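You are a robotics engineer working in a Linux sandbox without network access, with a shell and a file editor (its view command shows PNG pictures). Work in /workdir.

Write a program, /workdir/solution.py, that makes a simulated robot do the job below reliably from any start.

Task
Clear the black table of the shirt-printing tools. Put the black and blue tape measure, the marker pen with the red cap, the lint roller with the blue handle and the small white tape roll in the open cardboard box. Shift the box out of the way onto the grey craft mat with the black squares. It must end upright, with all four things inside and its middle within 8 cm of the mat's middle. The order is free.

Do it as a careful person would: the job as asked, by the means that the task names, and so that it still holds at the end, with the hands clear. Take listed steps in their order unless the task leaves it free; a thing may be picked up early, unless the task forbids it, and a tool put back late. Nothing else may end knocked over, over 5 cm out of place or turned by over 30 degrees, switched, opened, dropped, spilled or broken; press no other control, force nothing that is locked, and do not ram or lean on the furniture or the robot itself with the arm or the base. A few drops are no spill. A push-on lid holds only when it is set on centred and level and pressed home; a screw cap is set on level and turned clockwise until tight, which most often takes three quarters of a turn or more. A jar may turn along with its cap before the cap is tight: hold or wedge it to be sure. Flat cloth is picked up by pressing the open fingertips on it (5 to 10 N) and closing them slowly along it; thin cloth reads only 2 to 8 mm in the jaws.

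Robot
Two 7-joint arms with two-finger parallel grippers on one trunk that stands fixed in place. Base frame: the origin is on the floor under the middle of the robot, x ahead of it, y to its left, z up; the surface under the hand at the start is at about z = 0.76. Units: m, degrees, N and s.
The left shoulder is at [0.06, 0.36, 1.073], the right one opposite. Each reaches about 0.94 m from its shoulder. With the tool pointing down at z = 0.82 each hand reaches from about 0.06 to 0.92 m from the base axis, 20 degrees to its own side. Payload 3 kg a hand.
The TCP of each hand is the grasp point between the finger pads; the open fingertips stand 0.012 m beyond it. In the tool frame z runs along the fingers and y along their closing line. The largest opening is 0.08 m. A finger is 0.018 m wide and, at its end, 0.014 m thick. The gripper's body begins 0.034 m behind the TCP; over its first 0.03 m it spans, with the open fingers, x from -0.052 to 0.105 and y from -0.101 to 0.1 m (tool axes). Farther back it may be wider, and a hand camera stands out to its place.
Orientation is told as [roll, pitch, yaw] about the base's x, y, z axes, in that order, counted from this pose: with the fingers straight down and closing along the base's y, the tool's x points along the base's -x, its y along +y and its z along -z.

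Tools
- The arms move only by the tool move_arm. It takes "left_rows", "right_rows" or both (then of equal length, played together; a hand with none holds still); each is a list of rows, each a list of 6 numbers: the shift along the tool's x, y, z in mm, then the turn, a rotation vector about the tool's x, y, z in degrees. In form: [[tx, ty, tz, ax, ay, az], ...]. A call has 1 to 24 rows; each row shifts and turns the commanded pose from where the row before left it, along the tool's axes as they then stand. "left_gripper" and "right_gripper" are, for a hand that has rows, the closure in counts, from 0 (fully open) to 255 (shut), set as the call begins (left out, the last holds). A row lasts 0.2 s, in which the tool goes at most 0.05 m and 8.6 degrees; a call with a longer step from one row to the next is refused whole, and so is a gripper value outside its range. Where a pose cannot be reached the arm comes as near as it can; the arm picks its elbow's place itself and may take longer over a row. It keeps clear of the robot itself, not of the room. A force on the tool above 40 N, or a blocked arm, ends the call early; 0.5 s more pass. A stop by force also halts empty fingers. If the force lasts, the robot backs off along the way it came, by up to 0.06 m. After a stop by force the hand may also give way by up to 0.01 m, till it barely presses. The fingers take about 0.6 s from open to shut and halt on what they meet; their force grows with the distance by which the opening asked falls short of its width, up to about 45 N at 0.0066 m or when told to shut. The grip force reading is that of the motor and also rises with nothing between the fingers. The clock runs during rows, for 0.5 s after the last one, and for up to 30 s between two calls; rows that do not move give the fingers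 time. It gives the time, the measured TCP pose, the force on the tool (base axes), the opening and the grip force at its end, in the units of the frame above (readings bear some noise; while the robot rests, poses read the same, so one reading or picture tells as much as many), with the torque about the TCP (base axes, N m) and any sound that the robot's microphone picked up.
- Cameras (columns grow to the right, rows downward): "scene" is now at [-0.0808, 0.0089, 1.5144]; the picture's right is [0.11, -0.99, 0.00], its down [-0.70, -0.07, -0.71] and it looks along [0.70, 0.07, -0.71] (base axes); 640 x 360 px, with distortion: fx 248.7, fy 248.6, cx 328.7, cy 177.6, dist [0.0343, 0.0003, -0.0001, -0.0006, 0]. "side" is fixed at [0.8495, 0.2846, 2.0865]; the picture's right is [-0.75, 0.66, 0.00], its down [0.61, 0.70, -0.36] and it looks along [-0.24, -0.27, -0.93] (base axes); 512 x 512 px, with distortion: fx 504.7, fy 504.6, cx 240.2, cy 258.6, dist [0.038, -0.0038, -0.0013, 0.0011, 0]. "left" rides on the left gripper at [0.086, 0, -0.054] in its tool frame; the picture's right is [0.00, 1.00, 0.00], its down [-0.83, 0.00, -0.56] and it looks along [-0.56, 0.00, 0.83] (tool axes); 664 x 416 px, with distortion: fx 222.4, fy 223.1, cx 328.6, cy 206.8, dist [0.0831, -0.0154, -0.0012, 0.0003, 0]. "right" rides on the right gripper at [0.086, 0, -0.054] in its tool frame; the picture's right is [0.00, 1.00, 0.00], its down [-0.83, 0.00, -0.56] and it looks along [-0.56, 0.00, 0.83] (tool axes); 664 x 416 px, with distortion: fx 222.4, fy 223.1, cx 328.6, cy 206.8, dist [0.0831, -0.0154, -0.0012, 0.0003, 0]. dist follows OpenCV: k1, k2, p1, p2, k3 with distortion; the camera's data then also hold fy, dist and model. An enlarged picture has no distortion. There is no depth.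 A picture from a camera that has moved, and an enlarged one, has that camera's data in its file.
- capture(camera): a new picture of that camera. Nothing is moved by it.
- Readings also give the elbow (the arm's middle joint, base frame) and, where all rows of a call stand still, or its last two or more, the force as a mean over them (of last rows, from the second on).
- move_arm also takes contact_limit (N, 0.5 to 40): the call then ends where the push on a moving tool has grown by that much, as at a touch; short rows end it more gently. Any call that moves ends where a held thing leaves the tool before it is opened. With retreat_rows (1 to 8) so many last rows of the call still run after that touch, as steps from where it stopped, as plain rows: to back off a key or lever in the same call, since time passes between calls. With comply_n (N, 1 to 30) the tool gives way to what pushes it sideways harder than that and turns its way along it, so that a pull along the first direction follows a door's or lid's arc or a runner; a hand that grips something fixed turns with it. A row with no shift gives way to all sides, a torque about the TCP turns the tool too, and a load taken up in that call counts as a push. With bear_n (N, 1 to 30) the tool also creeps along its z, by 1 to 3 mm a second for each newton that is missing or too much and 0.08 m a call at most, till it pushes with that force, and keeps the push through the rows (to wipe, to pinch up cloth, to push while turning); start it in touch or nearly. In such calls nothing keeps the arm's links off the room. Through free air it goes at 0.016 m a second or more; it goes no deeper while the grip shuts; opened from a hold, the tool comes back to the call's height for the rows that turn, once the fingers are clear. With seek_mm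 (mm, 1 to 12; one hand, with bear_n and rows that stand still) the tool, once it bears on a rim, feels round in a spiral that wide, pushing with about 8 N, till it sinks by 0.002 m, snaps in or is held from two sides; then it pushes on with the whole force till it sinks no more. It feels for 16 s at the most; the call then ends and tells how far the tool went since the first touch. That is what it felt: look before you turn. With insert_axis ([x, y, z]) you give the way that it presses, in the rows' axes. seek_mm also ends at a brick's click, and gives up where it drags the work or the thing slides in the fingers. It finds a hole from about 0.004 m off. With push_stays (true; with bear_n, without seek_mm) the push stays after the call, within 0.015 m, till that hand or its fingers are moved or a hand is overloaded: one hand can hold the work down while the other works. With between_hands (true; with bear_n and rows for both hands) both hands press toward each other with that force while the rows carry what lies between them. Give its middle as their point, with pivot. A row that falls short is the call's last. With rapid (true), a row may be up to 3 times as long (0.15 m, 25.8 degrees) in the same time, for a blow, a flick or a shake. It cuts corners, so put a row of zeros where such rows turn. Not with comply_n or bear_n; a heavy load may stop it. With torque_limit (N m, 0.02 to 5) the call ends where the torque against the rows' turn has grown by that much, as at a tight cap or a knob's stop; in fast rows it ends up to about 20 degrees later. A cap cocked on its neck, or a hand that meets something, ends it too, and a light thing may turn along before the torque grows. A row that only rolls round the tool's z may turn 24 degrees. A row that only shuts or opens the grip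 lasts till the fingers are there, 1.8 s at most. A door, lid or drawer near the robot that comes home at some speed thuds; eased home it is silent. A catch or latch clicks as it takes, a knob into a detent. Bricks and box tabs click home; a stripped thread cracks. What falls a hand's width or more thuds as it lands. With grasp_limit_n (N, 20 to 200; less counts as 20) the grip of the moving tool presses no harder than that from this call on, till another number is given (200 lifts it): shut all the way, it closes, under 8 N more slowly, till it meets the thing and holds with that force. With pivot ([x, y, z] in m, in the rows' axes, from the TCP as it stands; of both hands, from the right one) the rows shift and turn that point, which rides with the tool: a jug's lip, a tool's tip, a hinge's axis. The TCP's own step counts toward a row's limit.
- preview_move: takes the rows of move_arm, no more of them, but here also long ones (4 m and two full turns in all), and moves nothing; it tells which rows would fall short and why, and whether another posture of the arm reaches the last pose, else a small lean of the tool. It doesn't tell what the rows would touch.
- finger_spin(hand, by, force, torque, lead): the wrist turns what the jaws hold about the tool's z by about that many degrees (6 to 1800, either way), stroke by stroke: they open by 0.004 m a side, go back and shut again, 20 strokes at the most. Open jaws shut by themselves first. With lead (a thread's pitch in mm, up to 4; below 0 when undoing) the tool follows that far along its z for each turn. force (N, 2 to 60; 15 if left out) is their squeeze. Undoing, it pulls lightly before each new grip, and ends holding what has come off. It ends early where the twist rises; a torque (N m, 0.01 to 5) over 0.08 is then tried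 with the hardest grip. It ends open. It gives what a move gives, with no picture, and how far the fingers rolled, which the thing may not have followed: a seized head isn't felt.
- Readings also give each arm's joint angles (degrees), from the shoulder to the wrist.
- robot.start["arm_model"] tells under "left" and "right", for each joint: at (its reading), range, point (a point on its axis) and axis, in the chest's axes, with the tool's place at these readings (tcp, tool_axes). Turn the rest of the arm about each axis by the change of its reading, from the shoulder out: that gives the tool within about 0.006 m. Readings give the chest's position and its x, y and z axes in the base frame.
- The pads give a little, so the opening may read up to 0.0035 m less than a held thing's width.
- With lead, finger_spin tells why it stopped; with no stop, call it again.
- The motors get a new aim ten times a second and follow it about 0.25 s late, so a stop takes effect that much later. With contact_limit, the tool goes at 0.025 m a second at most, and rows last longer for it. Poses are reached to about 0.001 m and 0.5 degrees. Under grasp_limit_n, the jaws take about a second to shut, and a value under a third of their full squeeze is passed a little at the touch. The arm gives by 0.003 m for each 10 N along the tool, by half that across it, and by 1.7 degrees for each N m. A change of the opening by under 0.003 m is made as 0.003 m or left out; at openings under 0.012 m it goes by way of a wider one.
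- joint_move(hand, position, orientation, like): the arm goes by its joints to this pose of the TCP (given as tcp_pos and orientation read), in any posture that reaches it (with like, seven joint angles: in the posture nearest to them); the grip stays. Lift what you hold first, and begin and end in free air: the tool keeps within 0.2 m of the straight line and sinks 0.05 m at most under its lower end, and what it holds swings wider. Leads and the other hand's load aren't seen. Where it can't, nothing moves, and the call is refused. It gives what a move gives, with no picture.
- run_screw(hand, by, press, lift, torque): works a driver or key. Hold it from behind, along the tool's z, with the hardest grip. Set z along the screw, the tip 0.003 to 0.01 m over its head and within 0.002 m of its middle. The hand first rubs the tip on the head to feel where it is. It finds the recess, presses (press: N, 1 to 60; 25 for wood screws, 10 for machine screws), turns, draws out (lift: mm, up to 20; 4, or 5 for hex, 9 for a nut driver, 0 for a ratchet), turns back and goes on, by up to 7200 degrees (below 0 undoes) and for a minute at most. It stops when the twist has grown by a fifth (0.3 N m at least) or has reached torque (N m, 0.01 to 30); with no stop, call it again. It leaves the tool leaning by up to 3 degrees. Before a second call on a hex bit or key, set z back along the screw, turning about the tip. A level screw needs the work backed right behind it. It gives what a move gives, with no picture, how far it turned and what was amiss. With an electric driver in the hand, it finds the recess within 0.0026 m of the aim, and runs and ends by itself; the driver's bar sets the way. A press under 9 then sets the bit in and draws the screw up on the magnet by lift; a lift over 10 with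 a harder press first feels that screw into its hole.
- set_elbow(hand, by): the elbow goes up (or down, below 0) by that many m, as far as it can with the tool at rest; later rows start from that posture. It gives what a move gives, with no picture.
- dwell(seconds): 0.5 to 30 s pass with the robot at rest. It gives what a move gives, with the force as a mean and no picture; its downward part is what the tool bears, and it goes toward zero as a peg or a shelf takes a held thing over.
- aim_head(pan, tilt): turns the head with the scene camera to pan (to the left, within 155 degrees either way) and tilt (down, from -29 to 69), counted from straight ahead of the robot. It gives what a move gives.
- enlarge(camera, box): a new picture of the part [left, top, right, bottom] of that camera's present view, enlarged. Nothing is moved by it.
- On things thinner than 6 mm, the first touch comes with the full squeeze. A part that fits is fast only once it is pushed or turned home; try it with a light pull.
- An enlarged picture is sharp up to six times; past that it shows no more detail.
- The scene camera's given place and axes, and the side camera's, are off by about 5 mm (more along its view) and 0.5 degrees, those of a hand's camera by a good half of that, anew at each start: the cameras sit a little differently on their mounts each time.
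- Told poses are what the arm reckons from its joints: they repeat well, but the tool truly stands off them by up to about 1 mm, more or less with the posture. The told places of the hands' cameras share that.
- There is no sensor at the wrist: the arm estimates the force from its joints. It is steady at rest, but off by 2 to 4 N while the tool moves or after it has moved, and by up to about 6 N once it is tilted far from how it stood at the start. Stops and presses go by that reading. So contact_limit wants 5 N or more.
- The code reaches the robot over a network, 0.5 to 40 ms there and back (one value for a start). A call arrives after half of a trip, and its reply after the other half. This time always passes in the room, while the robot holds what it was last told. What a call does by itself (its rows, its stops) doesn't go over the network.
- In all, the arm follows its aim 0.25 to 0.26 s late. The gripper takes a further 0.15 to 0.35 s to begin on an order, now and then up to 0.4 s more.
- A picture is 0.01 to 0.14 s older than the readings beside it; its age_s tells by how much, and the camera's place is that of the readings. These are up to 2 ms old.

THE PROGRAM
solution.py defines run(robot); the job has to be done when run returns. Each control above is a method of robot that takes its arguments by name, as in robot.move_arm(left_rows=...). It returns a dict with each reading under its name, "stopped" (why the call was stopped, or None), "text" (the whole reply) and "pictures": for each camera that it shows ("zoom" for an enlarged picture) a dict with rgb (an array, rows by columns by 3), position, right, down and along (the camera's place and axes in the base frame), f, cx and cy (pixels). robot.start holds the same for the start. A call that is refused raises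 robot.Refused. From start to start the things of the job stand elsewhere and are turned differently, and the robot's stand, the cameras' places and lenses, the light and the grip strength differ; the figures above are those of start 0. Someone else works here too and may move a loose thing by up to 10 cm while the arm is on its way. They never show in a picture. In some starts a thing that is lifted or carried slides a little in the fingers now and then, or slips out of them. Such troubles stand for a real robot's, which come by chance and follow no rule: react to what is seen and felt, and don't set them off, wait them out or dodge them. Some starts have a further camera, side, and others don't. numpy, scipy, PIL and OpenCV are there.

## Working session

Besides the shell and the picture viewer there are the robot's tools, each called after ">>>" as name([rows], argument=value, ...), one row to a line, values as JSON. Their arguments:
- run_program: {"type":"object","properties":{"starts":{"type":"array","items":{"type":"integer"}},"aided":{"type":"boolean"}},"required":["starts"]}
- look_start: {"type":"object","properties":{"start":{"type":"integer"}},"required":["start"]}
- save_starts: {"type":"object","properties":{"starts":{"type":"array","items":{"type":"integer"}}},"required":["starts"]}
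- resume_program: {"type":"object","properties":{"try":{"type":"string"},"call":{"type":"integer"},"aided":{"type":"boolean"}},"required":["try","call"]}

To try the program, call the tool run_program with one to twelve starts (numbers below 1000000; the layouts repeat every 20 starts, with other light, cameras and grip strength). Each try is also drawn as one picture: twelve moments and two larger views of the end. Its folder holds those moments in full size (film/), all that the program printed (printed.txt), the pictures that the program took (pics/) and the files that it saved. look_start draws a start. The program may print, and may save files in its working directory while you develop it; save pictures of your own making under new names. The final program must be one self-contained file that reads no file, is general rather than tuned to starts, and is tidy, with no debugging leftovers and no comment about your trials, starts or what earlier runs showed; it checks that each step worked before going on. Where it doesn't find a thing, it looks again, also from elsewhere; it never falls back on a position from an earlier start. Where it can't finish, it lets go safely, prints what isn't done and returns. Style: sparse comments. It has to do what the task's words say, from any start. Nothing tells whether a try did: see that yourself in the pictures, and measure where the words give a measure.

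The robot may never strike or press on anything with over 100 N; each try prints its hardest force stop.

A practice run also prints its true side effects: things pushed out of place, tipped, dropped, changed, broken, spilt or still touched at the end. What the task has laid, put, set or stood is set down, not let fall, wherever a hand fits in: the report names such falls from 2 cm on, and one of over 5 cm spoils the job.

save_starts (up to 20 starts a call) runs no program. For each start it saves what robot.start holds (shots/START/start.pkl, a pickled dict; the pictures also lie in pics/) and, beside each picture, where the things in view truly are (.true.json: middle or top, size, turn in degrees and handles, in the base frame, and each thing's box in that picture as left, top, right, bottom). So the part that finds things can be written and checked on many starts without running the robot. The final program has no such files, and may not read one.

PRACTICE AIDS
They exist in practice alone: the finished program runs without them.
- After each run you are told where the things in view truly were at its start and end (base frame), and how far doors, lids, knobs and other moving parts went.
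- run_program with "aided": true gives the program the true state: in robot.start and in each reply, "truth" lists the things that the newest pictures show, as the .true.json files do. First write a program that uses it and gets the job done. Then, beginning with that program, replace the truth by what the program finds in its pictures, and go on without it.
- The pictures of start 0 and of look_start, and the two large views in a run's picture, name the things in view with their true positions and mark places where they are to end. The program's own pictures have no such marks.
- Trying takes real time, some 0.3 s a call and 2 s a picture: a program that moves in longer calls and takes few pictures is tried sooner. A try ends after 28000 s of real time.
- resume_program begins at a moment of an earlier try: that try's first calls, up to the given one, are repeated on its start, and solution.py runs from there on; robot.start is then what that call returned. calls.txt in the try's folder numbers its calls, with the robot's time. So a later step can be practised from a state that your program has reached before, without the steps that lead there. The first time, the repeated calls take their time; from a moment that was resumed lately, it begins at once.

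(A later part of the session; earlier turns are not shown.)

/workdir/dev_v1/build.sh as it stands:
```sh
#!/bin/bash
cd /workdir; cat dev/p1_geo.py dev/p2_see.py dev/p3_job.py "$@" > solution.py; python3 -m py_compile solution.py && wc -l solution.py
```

>>> run_program(starts=[211,100,101,106,109,111,112,114,115,116,117,118], aided=true)

```text
start 211: the program ran to its end; ended at 356 s after 176 calls; force stops 1, the hardest at 40 N; side effects: none; picture: runs/027_start211/film.png
truly, at the start (base frame, m): tape measure middle [0.333, -0.283, 0.793], turned 121.0 degrees; open cardboard box middle [0.485, 0.104, 0.849], turned -90.0 degrees; marker pen middle [0.344, 0.459, 0.769], turned 3.0 degrees; lint roller middle [0.268, 0.05, 0.786], turned -90.0 degrees; white tape roll middle [0.43, 0.243, 0.769], turned 122.0 degrees; craft mat middle [0.89, 0.14, 0.761], turned -90.0 degrees
truly, at the end (base frame, m): tape measure middle [0.84, 0.121, 0.801], turned 1.0 degrees; open cardboard box middle [0.89, 0.135, 0.842], turned -90.0 degrees; marker pen middle [0.91, 0.062, 0.776], turned 0.0 degrees; lint roller middle [0.888, 0.171, 0.794], turned -47.0 degrees; white tape roll middle [0.949, 0.227, 0.777], turned 125.0 degrees; craft mat middle [0.89, 0.14, 0.761], turned -90.0 degrees; blank fabric patch middle [0.4, 0.57, 0.761], its own corners [[0.357, 0.612, 0.761], [0.363, 0.522, 0.761], [0.443, 0.528, 0.761], [0.437, 0.618, 0.761]], 100% lying open; flower transfer middle [0.57, 0.47, 0.76], its own corners [[0.515, 0.514, 0.76], [0.526, 0.415, 0.76], [0.625, 0.426, 0.76], [0.614, 0.525, 0.76]], 100% lying open; wave transfer middle [0.565, 0.345, 0.76], its own corners [[0.52, 0.399, 0.76], [0.511, 0.3, 0.76], [0.61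, 0.291, 0.76], [0.619, 0.39, 0.76]], 100% lying open
truly, parts that move: sticky roll turns from 0 (shut) to 360 (open) degrees: 0 at the start, -0.3 to 0 on the way, -0.3 at the end; heat press handle turns from 0 (shut) to 76 (open) degrees: -0 at the start, -0 to -0 on the way, -0 at the end
36.8 take_box<bring_box None [0.3955 0.1018 0.8961] 0.07 the force on the tool passed

start 100: the program ran to its end; ended at 320 s after 163 calls; force stops 0; side effects: none; picture: runs/027_start100/film.png
truly, at the start (base frame, m): tape measure middle [0.348, -0.264, 0.793], turned 29.0 degrees; open cardboard box middle [0.49, 0.06, 0.849], turned -92.0 degrees; marker pen middle [0.358, 0.167, 0.768], turned -167.0 degrees; lint roller middle [0.268, 0.0, 0.786], turned -90.0 degrees; white tape roll middle [0.415, 0.264, 0.769], turned 135.0 degrees; craft mat middle [0.89, 0.09, 0.761], turned -90.0 degrees
truly, at the end (base frame, m): tape measure middle [0.853, 0.074, 0.801], turned 180.0 degrees; open cardboard box middle [0.893, 0.088, 0.842], turned -90.0 degrees; marker pen middle [0.914, 0.011, 0.777], turned 179.0 degrees; lint roller middle [0.89, 0.128, 0.794], turned -46.0 degrees; white tape roll middle [0.943, 0.183, 0.777], turned 139.0 degrees; craft mat middle [0.89, 0.09, 0.761], turned -90.0 degrees; blank fabric patch middle [0.4, 0.52, 0.761], its own corners [[0.357, 0.562, 0.761], [0.363, 0.472, 0.761], [0.443, 0.478, 0.761], [0.437, 0.568, 0.761]], 100% lying open; flower transfer middle [0.57, 0.42, 0.76], its own corners [[0.515, 0.464, 0.76], [0.526, 0.365, 0.76], [0.625, 0.375, 0.76], [0.615, 0.475, 0.76]], 100% lying open; wave transfer middle [0.565, 0.295, 0.76], its own corners [[0.52, 0.349, 0.76], [0.511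, 0.249, 0.76], [0.611, 0.241, 0.76], [0.619, 0.34, 0.76]], 100% lying open
truly, parts that move: sticky roll turns from 0 (shut) to 360 (open) degrees: 0 at the start, -0.5 to 0 on the way, -0.5 at the end
36.5 take_box<bring_box None [0.4015 0.0651 0.8949] 0.0699 the force on the tool change

start 101: the program ran to its end; ended at 389 s after 205 calls; force stops 0; side effects: none; picture: runs/027_start101/film.png
truly, at the start (base frame, m): tape measure middle [0.375, -0.245, 0.793], turned 14.0 degrees; open cardboard box middle [0.546, 0.159, 0.85], turned -88.0 degrees; marker pen middle [0.342, 0.496, 0.769], turned 148.0 degrees; lint roller middle [0.318, 0.1, 0.786], turned -90.0 degrees; white tape roll middle [0.445, 0.178, 0.769], turned 31.0 degrees; craft mat middle [0.94, 0.19, 0.761], turned -90.0 degrees
truly, at the end (base frame, m): tape measure middle [0.879, 0.183, 0.801], turned -180.0 degrees; open cardboard box middle [0.923, 0.197, 0.842], turned -90.0 degrees; marker pen middle [0.943, 0.117, 0.776], turned -179.0 degrees; lint roller middle [0.926, 0.226, 0.794], turned 133.0 degrees; white tape roll middle [0.968, 0.294, 0.777], turned 32.0 degrees; craft mat middle [0.94, 0.19, 0.761], turned -90.0 degrees; blank fabric patch middle [0.45, 0.62, 0.761], its own corners [[0.407, 0.662, 0.761], [0.413, 0.572, 0.761], [0.493, 0.578, 0.761], [0.487, 0.668, 0.761]], 100% lying open
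truly, parts that move: sticky roll turns from 0 (shut) to 360 (open) degrees: 0 at the start, -1.4 to 0 on the way, -0.2 at the end
134.4 lift<pick marker pen [0.4009 0.4228 0.899 ] 0.0 the held thing left the tool 
204.9 lift<pick lint roller [0.4326 0.0679 0.9553] 0.0 the held thing left the tool

start 106: the program ran to its end; ended at 317 s after 161 calls; force stops 0; side effects: none; picture: runs/027_start106/film.png
truly, at the start (base frame, m): tape measure middle [0.467, -0.299, 0.793], turned -134.0 degrees; open cardboard box middle [0.544, 0.112, 0.849], turned -89.0 degrees; marker pen middle [0.402, 0.115, 0.769], turned 30.0 degrees; lint roller middle [0.318, 0.05, 0.786], turned -90.0 degrees; white tape roll middle [0.384, 0.423, 0.769], turned -29.0 degrees; craft mat middle [0.94, 0.14, 0.761], turned -90.0 degrees
truly, at the end (base frame, m): tape measure middle [0.865, 0.137, 0.801], turned 0.0 degrees; open cardboard box middle [0.914, 0.151, 0.842], turned -90.0 degrees; marker pen middle [0.935, 0.078, 0.776], turned -180.0 degrees; lint roller middle [0.906, 0.189, 0.794], turned -46.0 degrees; white tape roll middle [0.969, 0.246, 0.777], turned -29.0 degrees; craft mat middle [0.94, 0.14, 0.761], turned -90.0 degrees; blank fabric patch middle [0.45, 0.57, 0.761], its own corners [[0.407, 0.612, 0.761], [0.413, 0.522, 0.761], [0.493, 0.528, 0.761], [0.487, 0.618, 0.761]], 100% lying open
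truly, parts that move: sticky roll turns from 0 (shut) to 360 (open) degrees: 0 at the start, -0.2 to 0 on the way, -0.2 at the end; heat press handle turns from 0 (shut) to 76 (open) degrees: -0 at the start, -0 to -0 on the way, -0 at the end

start 109: the program ran to its end; ended at 350 s after 178 calls; force stops 0; side effects: none; picture: runs/027_start109/film.png
truly, at the start (base frame, m): tape measure middle [0.395, -0.151, 0.793], turned -177.0 degrees; open cardboard box middle [0.535, 0.16, 0.849], turned -91.0 degrees; marker pen middle [0.439, 0.281, 0.77], turned 19.0 degrees; lint roller middle [0.318, 0.1, 0.786], turned -90.0 degrees; white tape roll middle [0.345, 0.53, 0.769], turned -119.0 degrees; craft mat middle [0.94, 0.19, 0.761], turned -90.0 degrees
truly, at the end (base frame, m): tape measure middle [0.88, 0.181, 0.801], turned 0.0 degrees; open cardboard box middle [0.924, 0.195, 0.842], turned -90.0 degrees; marker pen middle [0.932, 0.119, 0.776], turned -2.0 degrees; lint roller middle [0.917, 0.234, 0.794], turned -46.0 degrees; white tape roll middle [0.952, 0.287, 0.777], turned -84.0 degrees; craft mat middle [0.94, 0.19, 0.761], turned -90.0 degrees; blank fabric patch middle [0.45, 0.62, 0.761], its own corners [[0.407, 0.662, 0.761], [0.413, 0.572, 0.761], [0.493, 0.578, 0.761], [0.487, 0.668, 0.761]], 100% lying open
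truly, parts that move: sticky roll turns from 0 (shut) to 360 (open) degrees: 0 at the start, 0 to 0.1 on the way, 0.1 at the end
look 4 take_box<bring_box BOX 0.86 [-3.5 15.4]
34.7 take_box<bring_box None [0.4482 0.1619 0.8953] 0.0701 the force on the tool change

start 111: the program ran to its end; ended at 325 s after 166 calls; force stops 0; side effects: none; picture: runs/027_start111/film.png
truly, at the start (base frame, m): tape measure middle [0.333, -0.283, 0.793], turned 121.0 degrees; open cardboard box middle [0.485, 0.104, 0.849], turned -90.0 degrees; marker pen middle [0.344, 0.459, 0.769], turned 3.0 degrees; lint roller middle [0.268, 0.05, 0.786], turned -90.0 degrees; white tape roll middle [0.43, 0.243, 0.769], turned 122.0 degrees; craft mat middle [0.89, 0.14, 0.761], turned -90.0 degrees
truly, at the end (base frame, m): tape measure middle [0.847, 0.122, 0.801], turned 0.0 degrees; open cardboard box middle [0.897, 0.135, 0.842], turned -90.0 degrees; marker pen middle [0.917, 0.062, 0.776], turned 1.0 degrees; lint roller middle [0.893, 0.169, 0.794], turned -47.0 degrees; white tape roll middle [0.956, 0.227, 0.777], turned 124.0 degrees; craft mat middle [0.89, 0.14, 0.761], turned -90.0 degrees; blank fabric patch middle [0.4, 0.57, 0.761], its own corners [[0.357, 0.612, 0.761], [0.363, 0.522, 0.761], [0.443, 0.528, 0.761], [0.437, 0.618, 0.761]], 100% lying open; flower transfer middle [0.57, 0.47, 0.76], its own corners [[0.515, 0.514, 0.76], [0.526, 0.415, 0.76], [0.625, 0.425, 0.76], [0.615, 0.525, 0.76]], 100% lying open; wave transfer middle [0.565, 0.345, 0.76], its own corners [[0.52, 0.399, 0.76], [0.511, 0.299, 0.76], [0.611, 0.291, 0.76], [0.619, 0.39, 0.76]], 100% lying open
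truly, parts that move: sticky roll turns from 0 (shut) to 360 (open) degrees: 0 at the start, -0.2 to 0 on the way, -0.2 at the end
35.0 take_box<bring_box None [0.3922 0.1032 0.8965] 0.07 the force on the tool change

start 112: the program ran to its end; ended at 337 s after 175 calls; force stops 0; side effects: none; picture: runs/027_start112/film.png
truly, at the start (base frame, m): tape measure middle [0.403, -0.149, 0.793], turned -125.0 degrees; open cardboard box middle [0.495, 0.111, 0.85], turned -90.0 degrees; marker pen middle [0.323, 0.246, 0.769], turned 39.0 degrees; lint roller middle [0.268, 0.05, 0.786], turned -90.0 degrees; white tape roll middle [0.39, 0.113, 0.769], turned -25.0 degrees; craft mat middle [0.89, 0.14, 0.761], turned -90.0 degrees
truly, at the end (base frame, m): tape measure middle [0.855, 0.127, 0.801], turned 0.0 degrees; open cardboard box middle [0.892, 0.141, 0.842], turned -90.0 degrees; marker pen middle [0.91, 0.069, 0.776], turned 0.0 degrees; lint roller middle [0.89, 0.182, 0.794], turned -46.0 degrees; white tape roll middle [0.947, 0.237, 0.777], turned -28.0 degrees; craft mat middle [0.89, 0.14, 0.761], turned -90.0 degrees; blank fabric patch middle [0.4, 0.57, 0.761], its own corners [[0.357, 0.612, 0.761], [0.363, 0.522, 0.761], [0.443, 0.528, 0.761], [0.437, 0.618, 0.761]], 100% lying open; flower transfer middle [0.57, 0.47, 0.76], its own corners [[0.515, 0.514, 0.76], [0.526, 0.415, 0.76], [0.625, 0.425, 0.76], [0.615, 0.525, 0.76]], 100% lying open; wave transfer middle [0.565, 0.345, 0.76], its own corners [[0.52, 0.399, 0.76], [0.511, 0.299, 0.76], [0.611, 0.291, 0.76], [0.619, 0.39, 0.76]], 100% lying open
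truly, parts that move: sticky roll turns from 0 (shut) to 360 (open) degrees: 0 at the start, -0.4 to 0 on the way, -0.4 at the end
238.9 lift<pick tape measure [ 0.4374 -0.1248  0.8947] 0.0 the held thing left the tool

start 114: the program ran to its end; ended at 337 s after 165 calls; force stops 0; side effects: none; picture: runs/027_start114/film.png
truly, at the start (base frame, m): tape measure middle [0.446, -0.116, 0.793], turned 126.0 degrees; open cardboard box middle [0.538, 0.109, 0.85], turned -90.0 degrees; marker pen middle [0.453, 0.198, 0.769], turned -124.0 degrees; lint roller middle [0.318, 0.05, 0.786], turned -90.0 degrees; white tape roll middle [0.351, 0.273, 0.769], turned 25.0 degrees; craft mat middle [0.94, 0.14, 0.761], turned -90.0 degrees
truly, at the end (base frame, m): tape measure middle [0.87, 0.134, 0.801], turned 0.0 degrees; open cardboard box middle [0.914, 0.149, 0.842], turned -90.0 degrees; marker pen middle [0.938, 0.087, 0.776], turned 0.0 degrees; lint roller middle [0.908, 0.187, 0.794], turned -46.0 degrees; white tape roll middle [0.961, 0.245, 0.777], turned 32.0 degrees; craft mat middle [0.94, 0.14, 0.761], turned -90.0 degrees; blank fabric patch middle [0.45, 0.57, 0.761], its own corners [[0.407, 0.612, 0.761], [0.413, 0.522, 0.761], [0.493, 0.528, 0.761], [0.487, 0.618, 0.761]], 100% lying open
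truly, parts that move: sticky roll turns from 0 (shut) to 360 (open) degrees: 0 at the start, -0.2 to 0 on the way, -0.2 at the end
37.7 take_box<bring_box None [0.452  0.1081 0.9013] 0.0699 the force on the tool change

start 115: the program ran to its end; ended at 342 s after 178 calls; force stops 0; side effects: none; picture: runs/027_start115/film.png
truly, at the start (base frame, m): tape measure middle [0.353, -0.244, 0.793], turned -64.0 degrees; open cardboard box middle [0.54, 0.163, 0.849], turned -90.0 degrees; marker pen middle [0.405, 0.334, 0.769], turned -54.0 degrees; lint roller middle [0.318, 0.1, 0.786], turned -90.0 degrees; white tape roll middle [0.429, 0.53, 0.769], turned 9.0 degrees; craft mat middle [0.94, 0.19, 0.761], turned -90.0 degrees
truly, at the end (base frame, m): tape measure middle [0.884, 0.179, 0.801], turned 0.0 degrees; open cardboard box middle [0.923, 0.193, 0.842], turned -90.0 degrees; marker pen middle [0.943, 0.121, 0.776], turned 1.0 degrees; lint roller middle [0.923, 0.234, 0.794], turned -46.0 degrees; white tape roll middle [0.98, 0.285, 0.777], turned -3.0 degrees; craft mat middle [0.94, 0.19, 0.761], turned -90.0 degrees; blank fabric patch middle [0.45, 0.62, 0.761], its own corners [[0.407, 0.662, 0.761], [0.413, 0.572, 0.761], [0.493, 0.578, 0.761], [0.487, 0.668, 0.761]], 100% lying open
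truly, parts that move: sticky roll turns from 0 (shut) to 360 (open) degrees: 0 at the start, -0.3 to 0 on the way, -0.3 at the end
look 0 find_mat<<module> BOX 0.65 [59.7  2.4]

start 116: the program ran to its end; ended at 329 s after 163 calls; force stops 0; side effects: none; picture: runs/027_start116/film.png
truly, at the start (base frame, m): tape measure middle [0.304, -0.371, 0.793], turned 43.0 degrees; open cardboard box middle [0.486, 0.103, 0.85], turned -90.0 degrees; marker pen middle [0.384, 0.406, 0.769], turned -72.0 degrees; lint roller middle [0.268, 0.05, 0.786], turned -90.0 degrees; white tape roll middle [0.422, 0.23, 0.769], turned -31.0 degrees; craft mat middle [0.89, 0.14, 0.761], turned -90.0 degrees
truly, at the end (base frame, m): tape measure middle [0.837, 0.126, 0.801], turned -180.0 degrees; open cardboard box middle [0.889, 0.141, 0.842], turned -90.0 degrees; marker pen middle [0.91, 0.067, 0.776], turned 3.0 degrees; lint roller middle [0.884, 0.177, 0.794], turned -47.0 degrees; white tape roll middle [0.944, 0.232, 0.777], turned -30.0 degrees; craft mat middle [0.89, 0.14, 0.761], turned -90.0 degrees; blank fabric patch middle [0.4, 0.57, 0.761], its own corners [[0.357, 0.612, 0.761], [0.363, 0.522, 0.761], [0.443, 0.528, 0.761], [0.437, 0.618, 0.761]], 100% lying open; flower transfer middle [0.57, 0.47, 0.76], its own corners [[0.515, 0.514, 0.76], [0.526, 0.415, 0.76], [0.625, 0.426, 0.76], [0.614, 0.525, 0.76]], 100% lying open; wave transfer middle [0.565, 0.345, 0.76], its own corners [[0.52, 0.399, 0.76], [0.511, 0.3, 0.76], [0.61, 0.291, 0.76], [0.619, 0.39, 0.76]], 100% lying open
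truly, parts that move: sticky roll turns from 0 (shut) to 360 (open) degrees: 0 at the start, -0.1 to 0 on the way, -0.1 at the end; heat press handle turns from 0 (shut) to 76 (open) degrees: -0 at the start, -0 to -0 on the way, -0 at the end

start 117: the program ran to its end; ended at 318 s after 170 calls; force stops 0; side effects: none; picture: runs/027_start117/film.png
truly, at the start (base frame, m): tape measure middle [0.393, -0.202, 0.793], turned 141.0 degrees; open cardboard box middle [0.484, 0.011, 0.849], turned -91.0 degrees; marker pen middle [0.354, 0.141, 0.77], turned 2.0 degrees; lint roller middle [0.267, -0.05, 0.786], turned -90.0 degrees; white tape roll middle [0.369, 0.313, 0.769], turned 169.0 degrees; craft mat middle [0.89, 0.04, 0.761], turned -90.0 degrees
truly, at the end (base frame, m): tape measure middle [0.909, 0.082, 0.801], turned -151.0 degrees; open cardboard box middle [0.877, 0.048, 0.842], turned -90.0 degrees; marker pen middle [0.898, 0.04, 0.777], turned -1.0 degrees; lint roller middle [0.874, 0.021, 0.795], turned -45.0 degrees; white tape roll middle [0.93, 0.142, 0.777], turned 178.0 degrees; craft mat middle [0.89, 0.04, 0.761], turned -90.0 degrees; blank fabric patch middle [0.4, 0.47, 0.761], its own corners [[0.357, 0.512, 0.761], [0.363, 0.422, 0.761], [0.443, 0.428, 0.761], [0.437, 0.518, 0.761]], 100% lying open; flower transfer middle [0.57, 0.37, 0.76], its own corners [[0.515, 0.414, 0.76], [0.526, 0.315, 0.76], [0.625, 0.325, 0.76], [0.615, 0.425, 0.76]], 100% lying open
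truly, parts that move: sticky roll turns from 0 (shut) to 360 (open) degrees: 0 at the start, -0.1 to 5.9 on the way, 4.4 at the end
look 0 find_mat<<module> BOX 0.2 [157.  444.7]
look 1 look_over<find_box BOX 0.68 [31.  31.3]
154.2 lower_into_box<set_down marker pen [0.6573 0.0044 0.8195] 0.0 the held thing left the tool

start 118: the program ran to its end; ended at 347 s after 177 calls; force stops 0; side effects: none; picture: runs/027_start118/film.png
truly, at the start (base frame, m): tape measure middle [0.399, -0.191, 0.793], turned -63.0 degrees; open cardboard box middle [0.496, 0.009, 0.85], turned -89.0 degrees; marker pen middle [0.362, 0.042, 0.769], turned -12.0 degrees; lint roller middle [0.267, -0.05, 0.786], turned -90.0 degrees; white tape roll middle [0.411, 0.319, 0.769], turned -130.0 degrees; craft mat middle [0.89, 0.04, 0.761], turned -90.0 degrees; wave transfer middle [0.565, 0.245, 0.76], its own corners [[0.52, 0.299, 0.76], [0.511, 0.199, 0.76], [0.61, 0.191, 0.76], [0.619, 0.29, 0.76]], 100% lying open
truly, at the end (base frame, m): tape measure middle [0.85, 0.026, 0.801], turned 30.0 degrees; open cardboard box middle [0.878, 0.049, 0.842], turned -90.0 degrees; marker pen middle [0.8, 0.062, 0.778], turned 90.0 degrees; lint roller middle [0.874, 0.092, 0.794], turned -44.0 degrees; white tape roll middle [0.923, 0.147, 0.777], turned -118.0 degrees; craft mat middle [0.89, 0.04, 0.761], turned -90.0 degrees; blank fabric patch middle [0.4, 0.47, 0.761], its own corners [[0.357, 0.512, 0.761], [0.363, 0.422, 0.761], [0.443, 0.428, 0.761], [0.437, 0.518, 0.761]], 100% lying open; flower transfer middle [0.57, 0.37, 0.76], its own corners [[0.515, 0.414, 0.76], [0.526, 0.315, 0.76], [0.625, 0.325, 0.76], [0.615, 0.425, 0.76]],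 100% lying open
truly, parts that move: sticky roll turns from 0 (shut) to 360 (open) degrees: 0 at the start, -13.1 to 0.5 on the way, -13 at the end
136.7 swing<stow marker pen [0.5761 0.0199 1.0454] 0.0 the held thing left the tool 
214.3 lift<pick tape measure [ 0.4475 -0.149   0.9303] 0.0 the held thing left the tool
```

```bash
cd /workdir && ls && wc -l dev/p*.py && cat dev/build.sh
```

```text
__pycache__
dev
dev_v1
keep
pics
runs
shots
solution.py
start0
  186 dev/p1_geo.py
  363 dev/p2_see.py
  638 dev/p3_job.py
    3 dev/png.py
 1190 total
#!/bin/bash
cd /workdir
if [ $# -eq 0 ]; then cat dev/p1_geo.py dev/p2_see.py dev/p3_job.py | grep -v SCORES > solution.py
else cat dev/p1_geo.py dev/p2_see.py dev/p3_job.py "$@" > solution.py; fi
python3 -m py_compile solution.py && wc -l solution.py && md5sum solution.py
```

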